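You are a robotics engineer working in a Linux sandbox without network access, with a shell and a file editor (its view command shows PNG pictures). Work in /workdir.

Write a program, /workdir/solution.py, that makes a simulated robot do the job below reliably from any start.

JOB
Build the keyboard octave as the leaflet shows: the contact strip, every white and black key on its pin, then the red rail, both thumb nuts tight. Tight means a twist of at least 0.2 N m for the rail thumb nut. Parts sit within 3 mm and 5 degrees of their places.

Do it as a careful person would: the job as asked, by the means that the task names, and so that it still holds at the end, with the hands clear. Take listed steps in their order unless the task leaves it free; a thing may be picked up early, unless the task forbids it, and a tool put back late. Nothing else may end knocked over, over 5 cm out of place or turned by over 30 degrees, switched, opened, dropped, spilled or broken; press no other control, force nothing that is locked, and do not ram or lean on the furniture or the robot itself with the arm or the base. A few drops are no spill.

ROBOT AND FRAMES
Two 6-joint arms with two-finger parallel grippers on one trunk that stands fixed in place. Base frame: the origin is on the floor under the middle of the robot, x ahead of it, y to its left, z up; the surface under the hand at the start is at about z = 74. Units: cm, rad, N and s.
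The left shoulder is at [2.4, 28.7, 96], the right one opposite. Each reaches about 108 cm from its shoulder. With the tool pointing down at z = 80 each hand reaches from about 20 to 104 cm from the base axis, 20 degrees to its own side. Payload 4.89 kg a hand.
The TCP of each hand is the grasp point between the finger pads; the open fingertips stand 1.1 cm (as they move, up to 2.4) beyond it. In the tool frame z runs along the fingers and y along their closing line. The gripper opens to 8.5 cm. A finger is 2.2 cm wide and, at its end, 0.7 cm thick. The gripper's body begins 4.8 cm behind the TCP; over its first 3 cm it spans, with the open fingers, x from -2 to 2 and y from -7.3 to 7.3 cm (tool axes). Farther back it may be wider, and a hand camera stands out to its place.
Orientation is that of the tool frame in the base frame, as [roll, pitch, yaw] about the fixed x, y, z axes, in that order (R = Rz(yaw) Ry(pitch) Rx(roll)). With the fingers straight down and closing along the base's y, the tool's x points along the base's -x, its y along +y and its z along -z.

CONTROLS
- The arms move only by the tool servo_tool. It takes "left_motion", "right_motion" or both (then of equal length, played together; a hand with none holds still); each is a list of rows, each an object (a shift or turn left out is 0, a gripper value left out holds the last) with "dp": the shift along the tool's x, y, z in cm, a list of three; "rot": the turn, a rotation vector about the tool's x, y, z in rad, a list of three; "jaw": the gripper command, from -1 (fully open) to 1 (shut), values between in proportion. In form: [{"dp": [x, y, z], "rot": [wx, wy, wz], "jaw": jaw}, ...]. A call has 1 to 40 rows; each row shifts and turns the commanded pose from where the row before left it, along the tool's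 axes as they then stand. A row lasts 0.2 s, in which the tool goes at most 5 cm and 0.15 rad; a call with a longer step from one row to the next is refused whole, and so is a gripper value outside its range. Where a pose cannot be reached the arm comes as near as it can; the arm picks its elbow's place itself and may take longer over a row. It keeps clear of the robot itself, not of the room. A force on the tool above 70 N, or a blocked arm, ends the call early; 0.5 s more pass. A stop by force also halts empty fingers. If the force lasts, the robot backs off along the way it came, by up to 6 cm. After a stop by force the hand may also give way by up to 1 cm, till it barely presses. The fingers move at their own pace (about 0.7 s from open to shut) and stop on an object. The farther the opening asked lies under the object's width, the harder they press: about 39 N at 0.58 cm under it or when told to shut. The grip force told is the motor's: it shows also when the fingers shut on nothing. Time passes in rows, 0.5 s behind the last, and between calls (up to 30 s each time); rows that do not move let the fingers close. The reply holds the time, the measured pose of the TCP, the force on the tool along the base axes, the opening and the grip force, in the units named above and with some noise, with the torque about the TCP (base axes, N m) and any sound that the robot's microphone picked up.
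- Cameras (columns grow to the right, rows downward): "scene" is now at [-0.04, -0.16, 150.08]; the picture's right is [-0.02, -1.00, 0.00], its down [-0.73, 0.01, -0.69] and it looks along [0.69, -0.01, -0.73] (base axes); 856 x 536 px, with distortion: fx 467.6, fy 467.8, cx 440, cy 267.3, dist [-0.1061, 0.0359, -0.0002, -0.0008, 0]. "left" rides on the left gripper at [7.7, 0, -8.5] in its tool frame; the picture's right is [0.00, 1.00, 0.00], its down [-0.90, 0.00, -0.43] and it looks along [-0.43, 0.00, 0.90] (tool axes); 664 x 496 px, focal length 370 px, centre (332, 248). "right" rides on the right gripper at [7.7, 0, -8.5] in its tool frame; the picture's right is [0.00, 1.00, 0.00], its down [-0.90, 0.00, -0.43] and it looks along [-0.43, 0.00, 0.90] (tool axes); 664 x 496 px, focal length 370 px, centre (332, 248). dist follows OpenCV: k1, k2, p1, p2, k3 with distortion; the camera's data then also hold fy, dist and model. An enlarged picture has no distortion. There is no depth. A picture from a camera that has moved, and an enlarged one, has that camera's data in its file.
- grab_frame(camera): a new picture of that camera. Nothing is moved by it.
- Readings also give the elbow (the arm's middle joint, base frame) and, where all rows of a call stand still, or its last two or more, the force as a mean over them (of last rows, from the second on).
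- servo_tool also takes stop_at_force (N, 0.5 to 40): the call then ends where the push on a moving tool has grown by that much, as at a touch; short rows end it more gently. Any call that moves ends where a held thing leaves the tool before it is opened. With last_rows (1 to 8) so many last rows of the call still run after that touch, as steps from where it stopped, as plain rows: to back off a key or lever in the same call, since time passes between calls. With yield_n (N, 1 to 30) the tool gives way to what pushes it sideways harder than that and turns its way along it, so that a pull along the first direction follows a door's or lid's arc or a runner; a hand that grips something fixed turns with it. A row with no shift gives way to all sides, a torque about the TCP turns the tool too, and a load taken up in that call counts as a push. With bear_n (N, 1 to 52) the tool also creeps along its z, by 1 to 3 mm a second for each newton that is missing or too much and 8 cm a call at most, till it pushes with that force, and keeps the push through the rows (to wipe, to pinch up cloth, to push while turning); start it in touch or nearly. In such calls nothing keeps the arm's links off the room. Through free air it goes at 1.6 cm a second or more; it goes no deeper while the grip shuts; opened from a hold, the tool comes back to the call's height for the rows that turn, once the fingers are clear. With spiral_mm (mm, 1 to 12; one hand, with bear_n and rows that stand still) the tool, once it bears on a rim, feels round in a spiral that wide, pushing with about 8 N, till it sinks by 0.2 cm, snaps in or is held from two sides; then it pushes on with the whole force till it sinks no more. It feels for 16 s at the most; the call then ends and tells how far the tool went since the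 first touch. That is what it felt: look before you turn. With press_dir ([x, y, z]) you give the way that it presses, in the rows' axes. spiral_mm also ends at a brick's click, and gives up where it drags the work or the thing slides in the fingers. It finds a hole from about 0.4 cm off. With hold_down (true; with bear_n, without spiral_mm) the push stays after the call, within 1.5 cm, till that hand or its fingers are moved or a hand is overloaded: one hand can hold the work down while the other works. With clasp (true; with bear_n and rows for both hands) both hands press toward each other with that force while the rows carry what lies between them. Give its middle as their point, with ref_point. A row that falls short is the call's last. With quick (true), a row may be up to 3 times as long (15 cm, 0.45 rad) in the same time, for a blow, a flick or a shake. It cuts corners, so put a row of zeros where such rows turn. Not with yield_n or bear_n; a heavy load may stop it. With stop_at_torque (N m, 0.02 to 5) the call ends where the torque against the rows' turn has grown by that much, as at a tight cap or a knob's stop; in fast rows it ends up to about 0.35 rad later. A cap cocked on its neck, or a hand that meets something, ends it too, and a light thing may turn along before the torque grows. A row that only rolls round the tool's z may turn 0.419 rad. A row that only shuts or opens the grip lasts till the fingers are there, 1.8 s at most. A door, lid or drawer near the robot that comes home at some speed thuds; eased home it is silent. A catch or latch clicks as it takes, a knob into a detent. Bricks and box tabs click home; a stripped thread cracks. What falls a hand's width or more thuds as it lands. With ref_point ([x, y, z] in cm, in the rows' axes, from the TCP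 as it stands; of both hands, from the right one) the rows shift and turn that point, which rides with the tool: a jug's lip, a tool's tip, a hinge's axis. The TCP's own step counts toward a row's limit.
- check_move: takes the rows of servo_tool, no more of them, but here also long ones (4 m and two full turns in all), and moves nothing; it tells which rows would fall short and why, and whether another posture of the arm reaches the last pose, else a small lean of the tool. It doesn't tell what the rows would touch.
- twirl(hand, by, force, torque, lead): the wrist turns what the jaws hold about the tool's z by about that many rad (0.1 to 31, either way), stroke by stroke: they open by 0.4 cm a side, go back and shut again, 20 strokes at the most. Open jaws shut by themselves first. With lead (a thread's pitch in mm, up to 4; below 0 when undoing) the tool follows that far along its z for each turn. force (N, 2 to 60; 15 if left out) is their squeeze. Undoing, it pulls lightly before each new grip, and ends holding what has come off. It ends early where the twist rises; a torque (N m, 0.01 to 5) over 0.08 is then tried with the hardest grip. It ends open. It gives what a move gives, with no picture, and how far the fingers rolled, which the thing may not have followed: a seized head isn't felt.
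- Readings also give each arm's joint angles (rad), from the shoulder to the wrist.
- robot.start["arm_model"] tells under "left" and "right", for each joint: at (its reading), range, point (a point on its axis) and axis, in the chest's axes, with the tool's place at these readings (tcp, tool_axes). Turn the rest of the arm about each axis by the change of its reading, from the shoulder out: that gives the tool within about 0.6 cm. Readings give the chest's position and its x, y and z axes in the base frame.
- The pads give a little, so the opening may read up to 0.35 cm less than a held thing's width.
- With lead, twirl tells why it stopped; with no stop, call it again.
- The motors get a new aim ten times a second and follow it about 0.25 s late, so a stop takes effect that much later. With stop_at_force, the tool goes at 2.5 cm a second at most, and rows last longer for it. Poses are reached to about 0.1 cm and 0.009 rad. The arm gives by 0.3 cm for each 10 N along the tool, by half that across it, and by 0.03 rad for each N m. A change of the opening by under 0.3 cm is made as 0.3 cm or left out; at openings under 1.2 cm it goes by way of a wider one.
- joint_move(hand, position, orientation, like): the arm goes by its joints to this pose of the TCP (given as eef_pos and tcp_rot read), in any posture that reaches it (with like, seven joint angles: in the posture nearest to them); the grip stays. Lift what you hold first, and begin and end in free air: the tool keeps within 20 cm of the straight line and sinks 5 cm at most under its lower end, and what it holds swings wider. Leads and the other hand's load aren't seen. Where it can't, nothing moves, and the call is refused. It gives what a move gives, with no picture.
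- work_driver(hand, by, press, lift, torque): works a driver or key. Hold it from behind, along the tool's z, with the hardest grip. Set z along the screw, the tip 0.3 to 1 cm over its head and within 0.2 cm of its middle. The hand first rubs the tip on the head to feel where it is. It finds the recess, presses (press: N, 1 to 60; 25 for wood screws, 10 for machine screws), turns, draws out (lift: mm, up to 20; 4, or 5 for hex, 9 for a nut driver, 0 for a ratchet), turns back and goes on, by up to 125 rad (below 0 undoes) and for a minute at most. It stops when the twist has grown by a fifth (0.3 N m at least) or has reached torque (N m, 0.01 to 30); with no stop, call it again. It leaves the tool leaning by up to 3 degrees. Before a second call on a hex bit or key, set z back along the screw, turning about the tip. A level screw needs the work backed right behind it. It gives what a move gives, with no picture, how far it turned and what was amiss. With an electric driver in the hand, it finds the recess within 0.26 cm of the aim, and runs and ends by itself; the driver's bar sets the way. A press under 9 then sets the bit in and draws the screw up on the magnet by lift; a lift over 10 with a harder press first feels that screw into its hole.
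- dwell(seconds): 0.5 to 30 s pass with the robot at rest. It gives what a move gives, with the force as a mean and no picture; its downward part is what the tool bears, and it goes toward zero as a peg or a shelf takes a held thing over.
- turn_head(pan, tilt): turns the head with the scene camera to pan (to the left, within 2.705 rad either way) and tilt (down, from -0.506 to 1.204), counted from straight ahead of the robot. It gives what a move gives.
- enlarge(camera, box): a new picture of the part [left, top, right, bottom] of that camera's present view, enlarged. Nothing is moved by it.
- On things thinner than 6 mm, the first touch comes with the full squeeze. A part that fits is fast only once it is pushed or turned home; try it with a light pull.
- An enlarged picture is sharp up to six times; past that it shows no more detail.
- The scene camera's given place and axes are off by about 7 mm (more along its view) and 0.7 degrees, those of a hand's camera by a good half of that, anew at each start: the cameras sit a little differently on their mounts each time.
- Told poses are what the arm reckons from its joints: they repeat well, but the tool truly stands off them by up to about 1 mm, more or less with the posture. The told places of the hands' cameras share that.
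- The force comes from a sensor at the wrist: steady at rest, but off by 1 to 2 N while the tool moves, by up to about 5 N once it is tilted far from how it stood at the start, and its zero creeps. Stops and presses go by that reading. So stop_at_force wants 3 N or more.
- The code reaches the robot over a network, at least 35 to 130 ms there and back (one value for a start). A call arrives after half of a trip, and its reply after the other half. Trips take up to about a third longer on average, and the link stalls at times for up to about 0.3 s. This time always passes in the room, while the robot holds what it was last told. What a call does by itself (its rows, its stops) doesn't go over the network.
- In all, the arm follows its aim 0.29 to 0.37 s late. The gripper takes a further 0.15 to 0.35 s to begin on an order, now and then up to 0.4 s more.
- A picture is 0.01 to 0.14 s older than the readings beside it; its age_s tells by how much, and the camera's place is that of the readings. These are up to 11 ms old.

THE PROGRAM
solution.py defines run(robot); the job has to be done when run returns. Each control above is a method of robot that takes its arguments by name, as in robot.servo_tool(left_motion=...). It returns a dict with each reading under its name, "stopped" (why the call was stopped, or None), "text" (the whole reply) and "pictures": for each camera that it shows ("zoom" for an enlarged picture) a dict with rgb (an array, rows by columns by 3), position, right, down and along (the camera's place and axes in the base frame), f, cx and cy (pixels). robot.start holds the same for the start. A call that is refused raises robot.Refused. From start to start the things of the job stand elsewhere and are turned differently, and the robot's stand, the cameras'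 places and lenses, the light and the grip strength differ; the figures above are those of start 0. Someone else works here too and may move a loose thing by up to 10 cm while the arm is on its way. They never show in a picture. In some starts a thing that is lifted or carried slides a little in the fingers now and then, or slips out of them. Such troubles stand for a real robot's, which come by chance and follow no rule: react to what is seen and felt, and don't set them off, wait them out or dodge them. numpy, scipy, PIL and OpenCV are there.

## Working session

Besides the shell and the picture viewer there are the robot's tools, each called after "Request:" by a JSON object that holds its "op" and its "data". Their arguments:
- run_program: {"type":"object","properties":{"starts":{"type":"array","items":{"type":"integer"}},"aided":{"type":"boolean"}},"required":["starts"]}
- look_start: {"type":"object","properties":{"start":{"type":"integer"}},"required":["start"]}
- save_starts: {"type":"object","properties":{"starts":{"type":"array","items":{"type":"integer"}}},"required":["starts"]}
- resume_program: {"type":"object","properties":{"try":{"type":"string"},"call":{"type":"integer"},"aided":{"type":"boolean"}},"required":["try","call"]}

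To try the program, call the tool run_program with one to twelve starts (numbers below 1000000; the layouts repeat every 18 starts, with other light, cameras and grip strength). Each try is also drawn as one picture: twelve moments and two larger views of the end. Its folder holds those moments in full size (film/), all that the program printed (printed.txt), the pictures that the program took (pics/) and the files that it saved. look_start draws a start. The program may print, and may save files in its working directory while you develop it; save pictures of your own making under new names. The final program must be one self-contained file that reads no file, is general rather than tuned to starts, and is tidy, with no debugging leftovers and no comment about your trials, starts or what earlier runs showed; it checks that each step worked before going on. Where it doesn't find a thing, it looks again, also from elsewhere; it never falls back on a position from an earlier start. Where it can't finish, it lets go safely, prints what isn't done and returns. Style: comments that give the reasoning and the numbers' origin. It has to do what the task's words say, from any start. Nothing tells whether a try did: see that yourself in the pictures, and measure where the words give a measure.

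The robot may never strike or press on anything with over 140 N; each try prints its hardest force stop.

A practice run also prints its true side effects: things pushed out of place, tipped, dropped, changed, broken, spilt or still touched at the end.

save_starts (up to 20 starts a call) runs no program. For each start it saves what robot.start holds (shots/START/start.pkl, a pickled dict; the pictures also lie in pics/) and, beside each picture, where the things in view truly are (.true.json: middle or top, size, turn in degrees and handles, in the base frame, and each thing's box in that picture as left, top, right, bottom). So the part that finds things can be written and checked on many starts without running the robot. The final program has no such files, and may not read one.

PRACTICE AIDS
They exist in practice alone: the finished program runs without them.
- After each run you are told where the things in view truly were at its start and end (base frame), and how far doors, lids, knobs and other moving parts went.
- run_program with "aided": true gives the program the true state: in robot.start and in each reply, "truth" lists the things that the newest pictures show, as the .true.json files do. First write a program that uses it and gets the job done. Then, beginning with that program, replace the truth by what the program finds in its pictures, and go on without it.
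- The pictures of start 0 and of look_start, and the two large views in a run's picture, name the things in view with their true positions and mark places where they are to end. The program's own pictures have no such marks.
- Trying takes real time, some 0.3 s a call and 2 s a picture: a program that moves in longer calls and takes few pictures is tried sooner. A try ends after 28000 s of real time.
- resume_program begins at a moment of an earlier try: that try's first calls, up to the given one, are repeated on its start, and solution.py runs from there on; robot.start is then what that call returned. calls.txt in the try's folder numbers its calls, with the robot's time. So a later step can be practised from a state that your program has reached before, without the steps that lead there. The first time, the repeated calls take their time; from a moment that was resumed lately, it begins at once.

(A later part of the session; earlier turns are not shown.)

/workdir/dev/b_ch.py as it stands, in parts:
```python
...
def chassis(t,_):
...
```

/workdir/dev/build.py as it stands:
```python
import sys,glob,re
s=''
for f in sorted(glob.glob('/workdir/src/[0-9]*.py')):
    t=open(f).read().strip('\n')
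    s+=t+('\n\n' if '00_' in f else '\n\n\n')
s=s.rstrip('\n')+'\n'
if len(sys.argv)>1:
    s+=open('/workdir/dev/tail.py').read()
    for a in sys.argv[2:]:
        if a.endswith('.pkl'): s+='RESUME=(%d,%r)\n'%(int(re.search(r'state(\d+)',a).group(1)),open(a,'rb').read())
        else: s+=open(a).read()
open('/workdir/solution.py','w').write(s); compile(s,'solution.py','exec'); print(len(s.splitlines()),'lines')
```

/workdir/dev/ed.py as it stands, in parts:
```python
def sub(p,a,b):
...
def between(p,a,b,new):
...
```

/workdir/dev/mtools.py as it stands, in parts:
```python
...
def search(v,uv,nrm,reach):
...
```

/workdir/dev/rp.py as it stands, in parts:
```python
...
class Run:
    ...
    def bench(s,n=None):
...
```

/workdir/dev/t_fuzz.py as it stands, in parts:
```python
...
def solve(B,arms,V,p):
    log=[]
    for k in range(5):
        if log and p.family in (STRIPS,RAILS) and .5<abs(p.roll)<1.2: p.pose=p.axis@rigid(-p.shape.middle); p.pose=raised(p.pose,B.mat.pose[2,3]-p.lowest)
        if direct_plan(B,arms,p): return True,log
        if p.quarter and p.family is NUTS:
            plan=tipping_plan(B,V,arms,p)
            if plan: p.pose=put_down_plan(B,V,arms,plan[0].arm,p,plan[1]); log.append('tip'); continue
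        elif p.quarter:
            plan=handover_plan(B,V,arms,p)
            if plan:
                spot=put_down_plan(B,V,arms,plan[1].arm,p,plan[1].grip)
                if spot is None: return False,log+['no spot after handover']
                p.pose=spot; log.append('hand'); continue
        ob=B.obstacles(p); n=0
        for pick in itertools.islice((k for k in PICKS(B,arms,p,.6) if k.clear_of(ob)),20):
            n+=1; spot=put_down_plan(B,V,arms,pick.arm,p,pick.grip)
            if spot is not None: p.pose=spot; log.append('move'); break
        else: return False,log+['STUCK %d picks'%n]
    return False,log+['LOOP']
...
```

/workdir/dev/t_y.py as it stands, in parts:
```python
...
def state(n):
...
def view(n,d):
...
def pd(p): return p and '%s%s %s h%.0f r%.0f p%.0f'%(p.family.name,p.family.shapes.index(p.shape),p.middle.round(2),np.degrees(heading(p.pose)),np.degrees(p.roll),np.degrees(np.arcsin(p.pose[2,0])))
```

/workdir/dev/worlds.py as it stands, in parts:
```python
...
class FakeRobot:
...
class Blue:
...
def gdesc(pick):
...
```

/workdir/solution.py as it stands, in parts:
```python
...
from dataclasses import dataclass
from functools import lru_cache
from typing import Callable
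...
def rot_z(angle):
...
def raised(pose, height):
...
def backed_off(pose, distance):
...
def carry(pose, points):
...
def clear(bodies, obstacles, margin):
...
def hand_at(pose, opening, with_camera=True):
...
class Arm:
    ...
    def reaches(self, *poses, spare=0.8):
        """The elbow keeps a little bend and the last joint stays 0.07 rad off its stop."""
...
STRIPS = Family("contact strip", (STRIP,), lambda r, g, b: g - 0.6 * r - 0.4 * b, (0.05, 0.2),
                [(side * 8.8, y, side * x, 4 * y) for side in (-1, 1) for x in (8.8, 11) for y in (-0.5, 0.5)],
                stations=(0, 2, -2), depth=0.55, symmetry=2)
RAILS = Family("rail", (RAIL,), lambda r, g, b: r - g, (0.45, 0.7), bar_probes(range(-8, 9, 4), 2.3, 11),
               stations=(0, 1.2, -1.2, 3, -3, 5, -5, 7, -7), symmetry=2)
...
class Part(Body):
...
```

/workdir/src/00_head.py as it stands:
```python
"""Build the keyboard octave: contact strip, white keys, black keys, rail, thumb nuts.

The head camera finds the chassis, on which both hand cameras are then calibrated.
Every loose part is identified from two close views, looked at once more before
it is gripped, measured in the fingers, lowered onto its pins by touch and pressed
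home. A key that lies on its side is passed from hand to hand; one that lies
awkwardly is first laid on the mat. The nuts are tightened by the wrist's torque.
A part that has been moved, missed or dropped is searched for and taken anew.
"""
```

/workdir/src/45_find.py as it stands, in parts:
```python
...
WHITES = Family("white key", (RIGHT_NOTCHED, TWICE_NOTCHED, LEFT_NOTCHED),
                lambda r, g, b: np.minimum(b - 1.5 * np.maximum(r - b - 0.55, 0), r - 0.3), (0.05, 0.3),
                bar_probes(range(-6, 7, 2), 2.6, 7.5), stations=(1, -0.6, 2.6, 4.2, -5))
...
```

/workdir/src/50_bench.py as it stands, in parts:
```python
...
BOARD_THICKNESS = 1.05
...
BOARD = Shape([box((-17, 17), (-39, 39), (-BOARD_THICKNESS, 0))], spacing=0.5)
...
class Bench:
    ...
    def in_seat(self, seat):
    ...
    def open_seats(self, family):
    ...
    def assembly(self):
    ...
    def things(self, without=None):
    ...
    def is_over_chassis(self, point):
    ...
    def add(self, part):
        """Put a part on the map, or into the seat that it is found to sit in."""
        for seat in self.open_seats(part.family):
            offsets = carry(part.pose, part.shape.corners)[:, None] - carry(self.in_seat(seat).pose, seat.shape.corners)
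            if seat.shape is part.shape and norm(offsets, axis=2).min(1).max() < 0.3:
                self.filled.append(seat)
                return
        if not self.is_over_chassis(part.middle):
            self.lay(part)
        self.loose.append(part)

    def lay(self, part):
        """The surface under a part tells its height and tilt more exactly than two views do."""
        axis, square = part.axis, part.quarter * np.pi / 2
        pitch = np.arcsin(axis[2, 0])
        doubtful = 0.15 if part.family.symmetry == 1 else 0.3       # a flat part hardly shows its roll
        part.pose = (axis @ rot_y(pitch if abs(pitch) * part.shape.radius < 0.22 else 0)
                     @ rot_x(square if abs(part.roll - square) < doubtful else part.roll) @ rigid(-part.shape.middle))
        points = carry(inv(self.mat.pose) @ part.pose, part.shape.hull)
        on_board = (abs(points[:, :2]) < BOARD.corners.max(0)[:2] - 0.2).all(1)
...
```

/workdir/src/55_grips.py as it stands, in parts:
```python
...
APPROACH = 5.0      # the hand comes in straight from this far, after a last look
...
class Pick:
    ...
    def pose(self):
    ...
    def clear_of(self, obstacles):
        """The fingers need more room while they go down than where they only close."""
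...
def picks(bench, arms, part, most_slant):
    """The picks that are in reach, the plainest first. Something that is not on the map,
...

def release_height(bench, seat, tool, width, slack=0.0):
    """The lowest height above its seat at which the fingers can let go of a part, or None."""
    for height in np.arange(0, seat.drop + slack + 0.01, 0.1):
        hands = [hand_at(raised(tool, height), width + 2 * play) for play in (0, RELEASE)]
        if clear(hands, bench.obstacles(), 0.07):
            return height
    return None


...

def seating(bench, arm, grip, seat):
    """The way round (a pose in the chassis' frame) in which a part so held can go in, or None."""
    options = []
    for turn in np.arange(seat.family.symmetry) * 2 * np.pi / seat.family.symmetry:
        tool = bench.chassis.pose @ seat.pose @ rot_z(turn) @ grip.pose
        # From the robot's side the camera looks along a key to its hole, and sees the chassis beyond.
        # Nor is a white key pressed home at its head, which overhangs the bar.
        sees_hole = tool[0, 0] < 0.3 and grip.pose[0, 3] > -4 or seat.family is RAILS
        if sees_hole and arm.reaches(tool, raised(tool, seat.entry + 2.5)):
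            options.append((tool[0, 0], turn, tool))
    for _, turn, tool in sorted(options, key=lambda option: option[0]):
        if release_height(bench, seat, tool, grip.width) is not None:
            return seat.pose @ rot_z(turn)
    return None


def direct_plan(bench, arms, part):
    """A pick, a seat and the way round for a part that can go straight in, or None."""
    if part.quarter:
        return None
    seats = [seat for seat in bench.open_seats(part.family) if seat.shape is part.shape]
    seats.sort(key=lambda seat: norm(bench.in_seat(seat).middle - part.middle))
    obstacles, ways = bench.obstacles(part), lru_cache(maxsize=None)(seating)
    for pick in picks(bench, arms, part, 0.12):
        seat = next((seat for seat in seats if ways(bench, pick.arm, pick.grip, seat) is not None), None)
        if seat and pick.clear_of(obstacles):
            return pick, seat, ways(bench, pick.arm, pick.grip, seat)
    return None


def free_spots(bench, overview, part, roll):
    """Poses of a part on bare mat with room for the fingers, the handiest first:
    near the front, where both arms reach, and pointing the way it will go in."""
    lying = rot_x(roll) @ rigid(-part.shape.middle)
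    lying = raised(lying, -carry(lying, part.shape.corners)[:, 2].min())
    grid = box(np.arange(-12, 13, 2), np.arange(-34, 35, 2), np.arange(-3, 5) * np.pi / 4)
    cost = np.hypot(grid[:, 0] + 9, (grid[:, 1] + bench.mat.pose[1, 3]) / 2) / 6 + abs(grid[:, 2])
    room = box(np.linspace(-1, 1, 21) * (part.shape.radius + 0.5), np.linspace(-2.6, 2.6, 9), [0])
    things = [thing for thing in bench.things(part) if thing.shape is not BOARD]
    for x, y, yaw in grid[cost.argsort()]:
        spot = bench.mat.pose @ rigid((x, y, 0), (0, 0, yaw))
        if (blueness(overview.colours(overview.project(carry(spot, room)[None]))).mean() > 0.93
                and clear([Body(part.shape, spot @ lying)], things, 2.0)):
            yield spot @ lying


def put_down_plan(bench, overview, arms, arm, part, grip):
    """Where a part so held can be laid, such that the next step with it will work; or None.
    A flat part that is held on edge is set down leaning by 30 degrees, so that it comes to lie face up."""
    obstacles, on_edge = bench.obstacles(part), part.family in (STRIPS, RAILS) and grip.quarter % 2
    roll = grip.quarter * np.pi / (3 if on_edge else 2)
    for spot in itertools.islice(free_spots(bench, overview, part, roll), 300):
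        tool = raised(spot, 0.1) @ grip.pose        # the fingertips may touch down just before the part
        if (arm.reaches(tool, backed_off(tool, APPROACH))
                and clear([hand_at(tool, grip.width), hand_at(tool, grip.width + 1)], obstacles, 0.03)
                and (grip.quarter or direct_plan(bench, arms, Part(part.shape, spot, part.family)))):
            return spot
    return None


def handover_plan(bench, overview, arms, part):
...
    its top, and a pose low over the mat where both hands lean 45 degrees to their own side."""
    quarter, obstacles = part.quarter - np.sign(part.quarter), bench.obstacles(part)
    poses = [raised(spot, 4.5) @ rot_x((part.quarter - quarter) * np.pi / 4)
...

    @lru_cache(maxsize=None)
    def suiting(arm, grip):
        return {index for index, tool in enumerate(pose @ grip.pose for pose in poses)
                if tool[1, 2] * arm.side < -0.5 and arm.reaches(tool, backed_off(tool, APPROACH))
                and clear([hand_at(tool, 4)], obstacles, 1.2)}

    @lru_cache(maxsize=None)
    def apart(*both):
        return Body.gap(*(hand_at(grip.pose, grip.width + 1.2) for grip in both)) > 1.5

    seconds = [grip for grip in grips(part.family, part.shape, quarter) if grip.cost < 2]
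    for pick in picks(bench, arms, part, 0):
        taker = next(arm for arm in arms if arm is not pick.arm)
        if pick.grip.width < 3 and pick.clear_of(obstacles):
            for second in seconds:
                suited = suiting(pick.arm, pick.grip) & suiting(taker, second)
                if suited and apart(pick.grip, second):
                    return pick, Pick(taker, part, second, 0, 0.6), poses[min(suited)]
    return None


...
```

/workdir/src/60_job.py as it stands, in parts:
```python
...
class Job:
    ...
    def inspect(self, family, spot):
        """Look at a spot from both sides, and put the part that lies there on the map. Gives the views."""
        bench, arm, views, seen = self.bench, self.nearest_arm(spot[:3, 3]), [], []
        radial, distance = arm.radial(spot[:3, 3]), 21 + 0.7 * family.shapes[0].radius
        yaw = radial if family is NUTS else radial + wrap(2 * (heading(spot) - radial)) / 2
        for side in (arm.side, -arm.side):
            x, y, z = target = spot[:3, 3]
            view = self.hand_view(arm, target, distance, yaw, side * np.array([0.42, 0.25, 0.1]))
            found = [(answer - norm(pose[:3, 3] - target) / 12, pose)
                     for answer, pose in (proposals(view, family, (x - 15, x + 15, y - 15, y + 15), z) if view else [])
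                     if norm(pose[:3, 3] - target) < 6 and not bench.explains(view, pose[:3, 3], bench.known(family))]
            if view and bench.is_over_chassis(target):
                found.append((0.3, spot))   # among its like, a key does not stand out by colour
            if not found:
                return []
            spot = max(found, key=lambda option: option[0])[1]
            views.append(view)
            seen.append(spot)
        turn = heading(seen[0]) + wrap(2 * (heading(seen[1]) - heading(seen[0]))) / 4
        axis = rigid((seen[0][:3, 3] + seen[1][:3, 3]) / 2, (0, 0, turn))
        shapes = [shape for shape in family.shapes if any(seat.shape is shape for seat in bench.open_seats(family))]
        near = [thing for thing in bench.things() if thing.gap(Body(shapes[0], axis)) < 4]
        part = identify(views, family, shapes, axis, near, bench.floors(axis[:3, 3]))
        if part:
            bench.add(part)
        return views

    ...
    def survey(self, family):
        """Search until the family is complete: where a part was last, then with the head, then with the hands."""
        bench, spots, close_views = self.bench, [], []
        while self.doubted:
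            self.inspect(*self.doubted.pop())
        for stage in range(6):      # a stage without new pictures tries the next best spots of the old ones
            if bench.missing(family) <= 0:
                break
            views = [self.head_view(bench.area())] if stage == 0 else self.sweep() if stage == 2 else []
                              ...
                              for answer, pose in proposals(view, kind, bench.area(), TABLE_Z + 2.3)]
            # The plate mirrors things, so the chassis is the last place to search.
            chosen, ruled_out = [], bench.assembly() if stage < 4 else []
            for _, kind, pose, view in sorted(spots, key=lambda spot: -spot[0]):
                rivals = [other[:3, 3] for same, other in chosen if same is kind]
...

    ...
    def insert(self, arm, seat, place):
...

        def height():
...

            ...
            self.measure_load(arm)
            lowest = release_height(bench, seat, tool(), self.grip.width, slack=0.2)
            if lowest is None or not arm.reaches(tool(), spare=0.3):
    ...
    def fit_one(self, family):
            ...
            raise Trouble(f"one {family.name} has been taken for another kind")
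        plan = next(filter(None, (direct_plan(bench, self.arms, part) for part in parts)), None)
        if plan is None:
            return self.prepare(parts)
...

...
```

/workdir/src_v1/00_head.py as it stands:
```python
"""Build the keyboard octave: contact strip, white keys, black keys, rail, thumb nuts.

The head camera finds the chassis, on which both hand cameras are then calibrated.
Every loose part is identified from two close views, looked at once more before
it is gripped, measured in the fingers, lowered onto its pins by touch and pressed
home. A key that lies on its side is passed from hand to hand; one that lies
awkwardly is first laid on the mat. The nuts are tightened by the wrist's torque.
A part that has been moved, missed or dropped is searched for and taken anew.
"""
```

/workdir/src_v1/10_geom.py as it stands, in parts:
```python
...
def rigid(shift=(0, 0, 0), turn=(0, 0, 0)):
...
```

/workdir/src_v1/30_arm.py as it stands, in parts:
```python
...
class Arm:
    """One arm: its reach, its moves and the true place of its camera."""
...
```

```bash
cd /workdir && cp -r src src_v2a && cat > dev/tmp.py <<'EOF'
from ed import *
sub('55_grips.py',"def release_height(bench, seat, tool, width, slack=0.0):","def release_height(obstacles, seat, tool, width, slack=0.0):")
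sub('55_grips.py',"        if clear(hands, bench.obstacles(), 0.07):","        if clear(hands, obstacles, 0.07):")
sub('55_grips.py',"def seating(bench, arm, grip, seat):","def seating(chassis, obstacles, arm, grip, seat):")
sub('55_grips.py',"        tool = bench.chassis.pose @ seat.pose @ rot_z(turn) @ grip.pose","        tool = chassis.pose @ seat.pose @ rot_z(turn) @ grip.pose")
sub('55_grips.py',"release_height(bench, seat, tool, grip.width)","release_height(obstacles, seat, tool, grip.width)")
between('55_grips.py',"def direct_plan(","def free_spots",'''def direct_plan(bench, arms, part, obstacles):
    """A pick, a seat and the way round for a part that can go straight in, or None."""
    if part.quarter:
        return None
    seats = [seat for seat in bench.open_seats(part.family) if seat.shape is part.shape]
    seats.sort(key=lambda seat: norm(bench.in_seat(seat).middle - part.middle))
    way = lru_cache(maxsize=None)(partial(seating, bench.chassis, obstacles))
    for pick in picks(bench, arms, part, 0.12):
        seat = next((seat for seat in seats if way(pick.arm, pick.grip, seat) is not None), None)
        if seat and pick.clear_of(obstacles):
            return pick, seat, way(pick.arm, pick.grip, seat)
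    return None


''')
between('55_grips.py',"def put_down_plan(","def handover_plan",'''def put_down_plan(bench, overview, arms, arm, part, grip):
    """Where a part so held can be laid, if possible such that it can go straight in from there; or None.
    A flat part that is held on edge is set down leaning by 30 degrees, so that it comes to lie face up."""
    obstacles, on_edge = bench.obstacles(part), part.family in (STRIPS, RAILS) and grip.quarter % 2
    roll, spots = grip.quarter * np.pi / (3 if on_edge else 2), []
    for spot in itertools.islice(free_spots(bench, overview, part, roll), 300):
        tool = raised(spot, 0.1) @ grip.pose        # the fingertips may touch down just before the part
        if (arm.reaches(tool, backed_off(tool, APPROACH))
                and clear([hand_at(tool, grip.width), hand_at(tool, grip.width + 1)], obstacles, 0.03)):
            if grip.quarter or direct_plan(bench, arms, Part(part.shape, spot, part.family), obstacles):
                return spot
            spots.append(spot)
            if len(spots) == 4:     # then it is the seat that is blocked, not the spots that are bad
                break
    return next(iter(spots), None)


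''')
sub('00_head.py',"from functools import lru_cache","from functools import lru_cache, partial")
sub('60_job.py',"release_height(bench, seat, tool(), self.grip.width, slack=0.2)","release_height(bench.obstacles(), seat, tool(), self.grip.width, slack=0.2)")
sub('60_job.py',"""        plan = next(filter(None, (direct_plan(bench, self.arms, part) for part in parts)), None)
""","""        # What has fallen onto the chassis is in the way of the rest, so it comes first.
        parts = [part for part in bench.loose if bench.is_over_chassis(part.middle)] or parts
        plans = (direct_plan(bench, self.arms, part, bench.obstacles(part)) for part in parts if part.family is family)
        plan = next(filter(None, plans), None)
""")
sub('50_bench.py',"""        if not self.is_over_chassis(part.middle):
            self.lay(part)
        self.loose.append(part)
""","""        if not self.is_over_chassis(part.middle):
            self.lay(part)
        if self.is_borne(part):
            self.loose.append(part)

    def is_borne(self, part):
        \"\"\"Whether anything is there to carry a part; over the board it may be a stick.
        Lines on the leaflet can look like a key, but like one that floats.\"\"\"
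        over_board = (abs(carry(inv(self.mat.pose), part.middle)[:2]) < BOARD.corners.max(0)[:2]).all()
        on_table = abs(part.lowest + BOARD_THICKNESS - self.mat.pose[2, 3]) < 0.6
        return over_board or on_table or not clear([part], self.things(), 0.6)
""")
sub('60_job.py',"""        for side in (arm.side, -arm.side):
            x, y, z = target = spot[:3, 3]
""","""        nearness = 0.03 if bench.is_over_chassis(spot[:3, 3]) else 0.08     # what falls onto the chassis bounces
        for side in (arm.side, -arm.side):
            x, y, z = target = spot[:3, 3]
""")
sub('60_job.py',"(answer - norm(pose[:3, 3] - target) / 12, pose)","(answer - nearness * norm(pose[:3, 3] - target), pose)")
sub('60_job.py',"""        bench, spots, close_views = self.bench, [], []
        while self.doubted:
""","""        bench, spots, close_views = self.bench, [], []
        lost_on_chassis = any(bench.is_over_chassis(spot[:3, 3]) for _, spot in self.doubted)
        while self.doubted:
""")
sub('60_job.py',"""            # The plate mirrors things, so the chassis is the last place to search.
            chosen, ruled_out = [], bench.assembly() if stage < 4 else []
""","""            # The plate mirrors things, so without good reason the chassis is the last place to search.
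            chosen, ruled_out = [], [] if lost_on_chassis or stage >= 4 else bench.assembly()
""")
EOF
cd dev && python tmp.py && cd .. && python dev/build.py && python dev/names.py | tail -3; cp dev/final_v1.py solution.py
sed -i 's/direct_plan(B,arms,p)/direct_plan(B,arms,p,B.obstacles(p))/' dev/t_fuzz.py dev/t_tip.py; cat dev/t_plan.py
```

```text
Traceback (most recent call last):
  File "/workdir/dev/tmp.py", line 40, in <module>
    sub('00_head.py',"from functools import lru_cache","from functools import lru_cache, partial")
    ~~~^^^^^^^^^^^^^^^^^^^^^^^^^^^^^^^^^^^^^^^^^^^^^^^^^^^^^^^^^^^^^^^^^^^^^^^^^^^^^^^^^^^^^^^^^^^
  File "/workdir/dev/ed.py", line 2, in sub
    p='/workdir/src/'+p; s=open(p).read(); assert s.count(a)==1,(p,a,s.count(a)); open(p,'w').write(s.replace(a,b))
                                                  ^^^^^^^^^^^^^
AssertionError: ('/workdir/src/00_head.py', 'from functools import lru_cache', 0)
cp: cannot stat 'dev/final_v1.py': No such file or directory
sed: can't read dev/t_fuzz.py: No such file or directory
sed: can't read dev/t_tip.py: No such file or directory
cat: dev/t_plan.py: No such file or directory
```

```bash
cd /workdir && grep -n "lru_cache$" src/*.py; python - <<'EOF'
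s=open('/workdir/dev/tmp.py').read()
i=s.index("sub('00_head.py'")
open('/workdir/dev/tmp.py','w').write("from ed import *\n"+s[i:].replace("'00_head.py'","'10_geom.py'"))
EOF
(cd dev && python tmp.py) && python dev/build.py && python dev/names.py | tail -3; cp dev/final_v1.py solution.py
sed -i 's/direct_plan(B,arms,p)/direct_plan(B,arms,p,B.obstacles(p))/' dev/t_fuzz.py dev/t_tip.py; cat dev/t_plan.py
```

```text
src/10_geom.py:4:from functools import lru_cache
1802 lines
unused globals {'_', 'STUD_Y', 'run', 'key_seat'}
unused methods []
long []
exec(open('/workdir/dev/lib.py').read()); exec(open('/workdir/dev/worlds.py').read())
for s in eval(sys.argv[1]):
    B=world(s); arms=[Arm(FakeRobot(s),n) for n in ('left','right')]; V=Blue(); V.B=B; T0=time.time()
    print('== layout',s,B.chassis.pose[:2,3])
    for fam in STEPS:
        for it in range(14):
            if not B.open_seats(fam): break
            parts=sorted((p for p in B.loose if p.family is fam),key=lambda p:norm(p.middle-B.chassis.middle)); t0=time.time()
            plan=next(filter(None,(direct_plan(B,arms,p) for p in parts)),None)
            if plan:
                pick,seat,place=plan; h=release_height(B,seat,B.chassis.pose@place@pick.grip.pose,pick.grip.width)
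                B.loose.remove(pick.part); B.filled.append(seat)
                if pick.grip.cost>.9 or pick.slant or pick.play<.5 or time.time()-t0>3: print('  ',seat.name,pick.part.middle.round(0)[:2],gdesc(pick),'drop%.1f'%h,'%.0fs'%(time.time()-t0))
                if fam is NUTS:
                    a,g,st,en,tu=stroke_plan(B,arms,seat); 
                    if tu<.2 or st-en<5: print('   strokes',a.name,round(np.arcsin(g.pose[0,2]),2),round(st-en,1))
                continue
            done=False
            for part in parts:
                plan=part.quarter and handover_plan(B,V,arms,part)
                if plan:
                    a,b,pose=plan; spot=put_down_plan(B,V,arms,b.arm,part,b.grip)
                    print('   HANDOVER',part.middle.round(0)[:2],gdesc(a),'|',gdesc(b),pose[:2,3].round(0),None if spot is None else (spot[:2,3].round(0),round(heading(spot),1)),'%.0fs'%(time.time()-t0))
                    if spot is not None: part.pose=spot; done=True
                    break
                ob=B.obstacles(part)
                for pick in itertools.islice((k for k in picks(arms,part,.6) if k.clear_of(ob)),20):
                    spot=put_down_plan(B,V,arms,pick.arm,part,pick.grip)
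                    if spot is not None:
                        print('   RESTAGE',part.middle.round(0)[:2],round(heading(part.pose),1),gdesc(pick),spot[:2,3].round(0),round(heading(spot),1),'%.0fs'%(time.time()-t0)); part.pose=spot; done=True; break
                if done: break
            if not done:
                print('   STUCK',fam.name,[(p.middle.round(1),round(heading(p.pose),2),p.quarter) for p in parts],'%.0fs'%(time.time()-t0))
                for p in parts: B.loose.remove(p)
                B.filled+=B.open_seats(fam)
    print('   total %.0fs'%(time.time()-T0),flush=True)
```

```bash
cd /workdir && sed -i 's/direct_plan(B,arms,p)/direct_plan(B,arms,p,B.obstacles(p))/; s/release_height(B,seat/release_height(B.obstacles(pick.part),seat/; s/picks(arms,part,.6)/picks(B,arms,part,.6)/' dev/t_plan.py && cat > dev/t_x.py <<'EOF'
exec(open('/workdir/dev/t_y.py').read())
class FakeJob(Job):
    def __init__(s,bench,views): s.bench=bench; s.views=list(views); s.doubted=[]
    def nearest_arm(s,p):
        class A: side=1; radial=lambda s,p:0.
        return A()
    def hand_view(s,*a,**k): return s.views.pop(0)
for st,ns,spot in ((263,(306,308),None),(263,(318,321),rigid((103.48,-3.21,76.3),(0,0,-1.6))),(282,(333,335),rigid((102.5,-2.78,76.3),(0,0,-1.67)))):
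    B,d=state(st); before=list(B.loose); J=FakeJob(B,[view(n,d) for n in ns]); J.inspect(WHITES,d['doubted'][0][1] if spot is None else spot)
    print(ns,[pd(p) for p in B.loose if p not in before],flush=True)
B,d=state(345); arms=[Arm(FakeRobot(2),n) for n in ('left','right')]; V=Blue(); V.B=B
for p in B.loose:
    if p.family is WHITES and B.is_over_chassis(p.middle):
        t=time.time(); r=direct_plan(B,arms,p,B.obstacles(p)); print(pd(p),'direct',r and gdesc(r[0]),'%.1fs'%(time.time()-t),flush=True)
EOF
export OMP_NUM_THREADS=1; (timeout 330 python dev/t_plan.py "range(18)" > /tmp/plan.txt 2>&1 &); timeout 100 python dev/t_x.py; timeout 230 python dev/t_fuzz.py 5 12 chassis 142; grep -c "== layout" /tmp/plan.txt; grep "STUCK\|None\|total\|Error" /tmp/plan.txt | tr '\n' ' '
```

```text
(306, 308) ['white key0 [78.7   8.58 77.62] h-1 r0 p-1']
(318, 321) []
(333, 335) []
white key1 [80.75  8.79 79.39] h-0 r-0 p-1 direct l x1.0 z1.05 lean0.00 fl0 sl0.00 pl0.60 w1.09 0.2s
chassis white key 12 of 12 36s
chassis thumb nut 12 of 12 11s
chassis black key 12 of 12 80s
11
   total 6s    total 11s    total 17s    total 37s    total 6s    total 26s    total 14s    total 38s    total 5s    total 8s    total 4s 
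```

```bash
cd /workdir && for d in runs/019_* runs/020_*; do echo $d $(stat -c %y $d/pics | cut -c12-19) $(stat -c %y $d/printed.txt | cut -c12-19) $(stat -c %y $d/solution.py | cut -c12-19); done; python dev/build.py && diff dev/final_v1.py solution.py; sleep 45; grep "STUCK\|None\|total\|Error" /tmp/plan.txt | tr '\n' ' '; grep -c HANDOVER /tmp/plan.txt; grep RESTAGE /tmp/plan.txt | cut -c1-140
```

```text
runs/019_start20 01:01:08 01:21:09 00:16:15
runs/019_start25 01:05:40 01:27:25 00:16:14
runs/019_start28 00:53:59 01:31:31 00:16:43
runs/019_start29 01:04:25 01:26:13 00:16:15
runs/019_start30 01:00:29 01:21:13 00:16:44
runs/019_start39 01:01:18 01:20:53 00:16:14
runs/020_start1003 02:41:59 03:12:07 01:49:34
runs/020_start1004 02:45:34 03:25:57 01:49:34
runs/020_start1005 02:56:35 03:19:11 01:48:54
runs/020_start1006 02:38:14 03:00:08 01:48:54
runs/020_start1007 02:33:12 03:05:11 01:48:55
runs/020_start1008 02:46:39 03:08:49 01:48:54
runs/020_start1009 02:38:45 03:00:02 01:49:32
runs/020_start1010 02:39:51 03:02:36 01:50:14
runs/020_start1011 02:44:35 03:07:32 01:50:11
runs/020_start1012 02:42:40 03:04:56 01:49:34
runs/020_start1013 02:44:22 03:18:39 01:50:12
runs/020_start1014 02:39:52 03:02:22 01:50:14
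1802 lines
14c14
< from functools import lru_cache
---
> from functools import lru_cache, partial
612c612
<                 stations=(0, 2, -2), depth=0.55, symmetry=2)
---
>                 stations=(0, 2, -2), depth=0.5, symmetry=2)
741,743c741,747
<     """How much of a part shows its family's colour. Grey domes cover most of the strip, so it is let off."""
<     shares = [part.family.likeness(view.colours(view.project(core(part))[None])) for view in views]
<     return 1.0 if part.family is STRIPS else np.mean(shares)
---
>     """How much of a part shows the colour that it should. The strip is green beneath, but its top has grey domes."""
>     shares = []
>     for view in views:
>         share = part.family.likeness(view.colours(view.project(core(part))[None])).mean()
>         shows_domes = part.family is STRIPS and (view.pose[:3, 3] - part.middle) @ part.pose[:3, 2] > 0
>         shares.append(1 - share if shows_domes else share)
>     return np.mean(shares)
760,761c764,765
<     if family.symmetry > 1:
<         return [(0, 0)]
---
>     if family in (STRIPS, RAILS):       # alike at both ends, and the rail on both faces
>         return [(0, quarter * np.pi / 2) for quarter in range(4 if family is STRIPS else 2)]
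768a773,779
> 
>     def weigh(guess):
>         """Fit one more guess, and give the best so far."""
>         fit(views, {guess: [1, 1, 1, 0.15, 0.1, 0.1]}, others)
>         merits[guess] = merit(views, guess, others)
>         return max(merits, key=merits.get)
> 
779,781c790,794
<             fit(views, {part: [1, 1, 1, 0.15, 0.1, 0.1]}, others)
<             merits[part] = merit(views, part, others)
<         best = max(merits, key=merits.get)
---
>             best = weigh(part)
>         # Long edges fit anywhere along a part, so its place lengthwise gets a search of its own.
>         slid = Part(best.shape, best.pose, family)
>         snap(views, slid, np.outer(np.linspace(-2, 2, 41), (1, 0, 0, 0, 0, 0)), others)
>         best = weigh(slid)
934a948
>         self.misses = []                    # tool poses at which a grip has failed
990c1004,1012
<         self.loose.append(part)
---
>         if self.is_borne(part):
>             self.loose.append(part)
> 
>     def is_borne(self, part):
>         """Whether anything is there to carry a part; over the board it may be a stick.
>         Lines on the leaflet can look like a key, but like one that floats."""
>         over_board = (abs(carry(inv(self.mat.pose), part.middle)[:2]) < BOARD.corners.max(0)[:2]).all()
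>         on_table = abs(part.lowest + BOARD_THICKNESS - self.mat.pose[2, 3]) < 0.6
>         return over_board or on_table or not clear([part], self.things(), 0.6)
1031a1054,1055
>     if family is STRIPS and quarter % 2:    # on edge it is taken by a bare end, clear of the domes
>         aims = [(rigid((end, 0, 0)) @ rot_z(spin), 0, 0) for end in (9.2, -9.2) for spin in (0, np.pi)]
1058,1059c1082,1083
<     """A grip on a lying part. With a slant the hand comes in a little askew,
<     and the part, being light, rolls square to the pads as they shut."""
---
>     """A grip on a lying part. With a slant the hand comes in a little askew
>     about the part's length, which lets a finger pass something beside it."""
1085,1086c1109,1111
< def picks(arms, part, most_slant):
<     """The picks that are in reach, the plainest first."""
---
> def picks(bench, arms, part, most_slant):
>     """The picks that are in reach, the plainest first. Something that is not on the map,
>     such as a stick, may be in a finger's way, so a place that has failed counts against a pick."""
1089,1090c1114,1118
<         far = norm(part.middle - arm.shoulder) / 30
<         options += [(grip.cost + far + 8 * abs(slant) + (play < 0.5), Pick(arm, part, grip, slant, play))
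---
>         tool = part.pose @ grip.pose
>         failures = sum(norm(tool[:3, 3] - other[:3, 3]) < 1.3 and abs(tool[:3, 1] @ other[:3, 1]) > 0.9
>                        for other in bench.misses)
>         cost = grip.cost + norm(part.middle - arm.shoulder) / 30 + failures
>         options += [(cost + 8 * abs(slant) + (play < 0.5), Pick(arm, part, grip, slant, play))
1103c1131
< def release_height(bench, seat, tool, width, slack=0.0):
---
> def release_height(obstacles, seat, tool, width, slack=0.0):
1107c1135
<         if clear(hands, bench.obstacles(), 0.07):
---
>         if clear(hands, obstacles, 0.07):
1123c1151
< def seating(bench, arm, grip, seat):
---
> def seating(chassis, obstacles, arm, grip, seat):
1127c1155
<         tool = bench.chassis.pose @ seat.pose @ rot_z(turn) @ grip.pose
---
>         tool = chassis.pose @ seat.pose @ rot_z(turn) @ grip.pose
1134c1162
<         if release_height(bench, seat, tool, grip.width) is not None:
---
>         if release_height(obstacles, seat, tool, grip.width) is not None:
1139c1167
< def direct_plan(bench, arms, part):
---
> def direct_plan(bench, arms, part, obstacles):
1145,1147c1173,1175
<     obstacles, ways = bench.obstacles(part), lru_cache(maxsize=None)(seating)
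<     for pick in picks(arms, part, 0.12):
<         seat = next((seat for seat in seats if ways(bench, pick.arm, pick.grip, seat) is not None), None)
---
>     way = lru_cache(maxsize=None)(partial(seating, bench.chassis, obstacles))
>     for pick in picks(bench, arms, part, 0.12):
>         seat = next((seat for seat in seats if way(pick.arm, pick.grip, seat) is not None), None)
1149c1177
<             return pick, seat, ways(bench, pick.arm, pick.grip, seat)
---
>             return pick, seat, way(pick.arm, pick.grip, seat)
1153c1181
< def free_spots(bench, overview, part, quarter):
---
> def free_spots(bench, overview, part, roll):
1156c1184
<     lying = rot_x(quarter * np.pi / 2) @ rigid(-part.shape.middle)
---
>     lying = rot_x(roll) @ rigid(-part.shape.middle)
1170,1173c1198,1203
<     """Where a part so held can be laid, such that the next step with it will work; or None."""
<     obstacles = bench.obstacles(part)
<     for spot in itertools.islice(free_spots(bench, overview, part, grip.quarter), 300):
<         tool = spot @ grip.pose
---
>     """Where a part so held can be laid, if possible such that it can go straight in from there; or None.
>     A flat part that is held on edge is set down leaning by 30 degrees, so that it comes to lie face up."""
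>     obstacles, on_edge = bench.obstacles(part), part.family in (STRIPS, RAILS) and grip.quarter % 2
>     roll, spots = grip.quarter * np.pi / (3 if on_edge else 2), []
>     for spot in itertools.islice(free_spots(bench, overview, part, roll), 300):
>         tool = raised(spot, 0.1) @ grip.pose        # the fingertips may touch down just before the part
1175,1178c1205,1211
<                 and clear([hand_at(tool, grip.width), hand_at(tool, grip.width + 1)], obstacles, 0.03)
<                 and (grip.quarter or direct_plan(bench, arms, Part(part.shape, spot, part.family)))):
<             return spot
<     return None
---
>                 and clear([hand_at(tool, grip.width), hand_at(tool, grip.width + 1)], obstacles, 0.03)):
>             if grip.quarter or direct_plan(bench, arms, Part(part.shape, spot, part.family), obstacles):
>                 return spot
>             spots.append(spot)
>             if len(spots) == 4:     # then it is the seat that is blocked, not the spots that are bad
>                 break
>     return next(iter(spots), None)
1182c1215
<     """For a key on its side or back: a pick, the other hand's grip a quarter turn nearer
---
>     """For a part on its side or back: a pick, the other hand's grip a quarter turn nearer
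1186c1219
<              for spot in itertools.islice(free_spots(bench, overview, part, quarter), 60)]
---
>              for spot in itertools.islice(free_spots(bench, overview, part, quarter * np.pi / 2), 60)]
1199c1232
<     for pick in picks(arms, part, 0):
---
>     for pick in picks(bench, arms, part, 0):
1393a1427
>         nearness = 0.03 if bench.is_over_chassis(spot[:3, 3]) else 0.08     # what falls onto the chassis bounces
1397c1431
<             found = [(answer - norm(pose[:3, 3] - target) / 12, pose)
---
>             found = [(answer - nearness * norm(pose[:3, 3] - target), pose)
1425a1460
>         lost_on_chassis = any(bench.is_over_chassis(spot[:3, 3]) for _, spot in self.doubted)
1436,1437c1471,1472
<             # The plate mirrors things, so the chassis is the last place to search.
<             chosen, ruled_out = [], bench.assembly() if stage < 4 else []
---
>             # The plate mirrors things, so without good reason the chassis is the last place to search.
>             chosen, ruled_out = [], [] if lost_on_chassis or stage >= 4 else bench.assembly()
1478c1513,1514
<             if not -0.4 < arm.opening - pick.grip.width < 0.25:     # the pads give by up to 0.35
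---
>             # The pads give by up to 0.35, and a part that stays askew between them is wider.
>             if not -0.4 < arm.opening - pick.grip.width < 0.25 + part.family.depth * abs(pick.slant):
1480a1517
>             self.bench.misses.append(pose)
1509c1546
<         """Pass a key from one hand to the other, which holds it a quarter turn nearer upright."""
---
>         """Pass a part from one hand to the other, which holds it a quarter turn nearer upright."""
1534c1571
<             free = (pick for pick in picks(self.arms, part, 0.6) if pick.clear_of(obstacles))
---
>             free = (pick for pick in picks(self.bench, self.arms, part, 0.6) if pick.clear_of(obstacles))
1577c1614
<             lowest = release_height(bench, seat, tool(), self.grip.width, slack=0.2)
---
>             lowest = release_height(bench.obstacles(), seat, tool(), self.grip.width, slack=0.2)
1670c1707,1710
<         plan = next(filter(None, (direct_plan(bench, self.arms, part) for part in parts)), None)
---
>         # What has fallen onto the chassis is in the way of the rest, so it comes first.
>         parts = [part for part in bench.loose if bench.is_over_chassis(part.middle)] or parts
>         plans = (direct_plan(bench, self.arms, part, bench.obstacles(part)) for part in parts if part.family is family)
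>         plan = next(filter(None, plans), None)
   total 6s    total 11s    total 17s    total 37s    total 6s    total 26s    total 14s    total 38s    total 5s    total 8s    total 4s    total 14s    total 9s    total 7s    total 26s 8
   RESTAGE [ 90. -39.] -2.0 r x0.0 z1.45 lean0.00 fl0 sl0.00 pl0.60 w2.90 [ 69. -11.] 0.0 2s
   RESTAGE [ 98. -23.] -1.7 r x-1.4 z2.90 lean-0.04 fl1 sl0.00 pl0.60 w7.68 [ 69. -13.] 0.0 2s
   RESTAGE [98. -9.] -3.1 r x0.0 z1.56 lean-0.30 fl1 sl0.00 pl0.60 w1.10 [74. -7.] 0.0 7s
   RESTAGE [104. -21.] -1.4 r x0.0 z1.25 lean0.00 fl0 sl-0.36 pl0.60 w1.10 [74. -7.] 0.0 4s
   RESTAGE [ 87. -32.] 3.0 r x-0.0 z1.25 lean-0.00 fl1 sl0.00 pl0.60 w1.10 [74. -7.] 0.0 2s
   RESTAGE [ 97. -32.] -2.7 r x0.0 z1.56 lean-0.30 fl1 sl0.00 pl0.60 w1.10 [69. 10.] 0.0 2s
   RESTAGE [98. -9.] -1.7 r x0.1 z1.71 lean-0.30 fl0 sl-0.12 pl0.60 w1.10 [ 69. -17.] 0.0 7s
   RESTAGE [ 86. -20.] 3.1 r x-0.0 z1.25 lean-0.00 fl1 sl0.00 pl0.60 w1.10 [69. 15.] 0.0 5s
   RESTAGE [ 90. -28.] 3.1 r x-0.0 z1.25 lean-0.00 fl1 sl0.00 pl0.60 w1.10 [69. 15.] 0.0 3s
   RESTAGE [ 87. -33.] -3.1 r x1.0 z1.05 lean-0.00 fl1 sl0.00 pl0.60 w1.09 [ 71. -11.] 0.0 2s
   RESTAGE [ 98. -34.] 0.8 r x-1.4 z2.77 lean-0.02 fl1 sl0.00 pl0.60 w7.68 [ 69. -11.] 0.0 1s
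   RESTAGE [103.  -9.] 1.4 r x-1.4 z3.30 lean-0.08 fl0 sl0.00 pl0.60 w7.67 [ 74. -16.] 0.0 4s
   RESTAGE [103. -30.] 2.7 r x0.1 z1.70 lean-0.45 fl0 sl0.00 pl0.60 w1.10 [ 74. -17.] 0.0 2s
```

```bash
cd /workdir && cp solution.py dev/final_v2.py && md5sum solution.py dev/final_v1.py dev/final_v2.py && wc -l solution.py && python -c "import ast;ast.parse(open('solution.py').read());print('ok')" && tail -20 /tmp/plan.txt; ps aux | grep python | head
```

```text
2eed6804554faf9fb1ed6b7f012d40c8  solution.py
10552796792862f7db7c4c1f6e2f6c7d  dev/final_v1.py
2eed6804554faf9fb1ed6b7f012d40c8  dev/final_v2.py
1802 solution.py
ok
   RESTAGE [97. 38.] -1.4 l x0.9 z1.35 lean0.30 fl0 sl-0.48 pl0.60 w1.66 [71. -5.] 0.0 2s
   black key F sharp [ 97. -28.] r x-1.6 z1.41 lean0.15 fl0 sl0.12 pl0.60 w1.10 drop1.1 0s
   RESTAGE [98. -5.] -1.6 r x-1.4 z2.99 lean-0.05 fl1 sl0.00 pl0.60 w7.68 [69. -8.] 0.0 1s
   HANDOVER [69. -7.] r x-1.6 z1.45 lean0.00 fl0 sl0.00 pl0.60 w2.90 | l x4.0 z0.15 lean0.00 fl0 sl0.00 pl0.60 w1.10 [71. -9.] (array([69., -7.]), np.float64(0.0)) 17s
   total 29s
== layout 16 [81.  9.]
   black key F sharp [ 68. -33.] r x-1.6 z1.25 lean0.00 fl0 sl-0.12 pl0.60 w1.10 drop1.1 4s
   RESTAGE [ 97. -22.] 2.8 r x0.0 z1.56 lean-0.30 fl1 sl0.00 pl0.60 w1.10 [69. -7.] 0.0 4s
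   RESTAGE [ 92. -32.] 2.6 r x-0.0 z1.40 lean-0.15 fl0 sl0.00 pl0.60 w1.10 [69. -7.] 0.0 2s
   total 17s
== layout 17 [86.  9.]
   black key D sharp [88. -7.] l x-1.6 z1.41 lean-0.15 fl0 sl-0.12 pl0.60 w1.10 drop0.7 0s
   black key A sharp [98. -3.] r x-1.7 z1.72 lean0.45 fl0 sl0.12 pl0.60 w1.10 drop0.7 0s
   black key F sharp [ 93. -24.] r x-3.2 z1.41 lean0.15 fl0 sl-0.12 pl0.60 w1.10 drop1.1 0s
   black key C sharp [ 98. -29.] r x-0.2 z1.88 lean0.45 fl0 sl-0.12 pl0.60 w1.10 drop1.1 1s
   rail [96. 34.] l x-0.0 z0.46 lean0.30 fl0 sl0.00 pl0.60 w2.20 drop0.5 0s
   right thumb nut [ 81. -26.] r x0.0 z0.49 lean0.30 fl0 sl0.00 pl0.60 w2.48 drop0.0 0s
   strokes right 0.3 1.8
   left thumb nut [ 74. -26.] l x0.0 z0.49 lean0.30 fl0 sl0.00 pl0.60 w2.48 drop0.0 0s
   total 5s
agent    11240  0.0  0.0   4320  2652 ?        S    15:38   0:00 grep python
```

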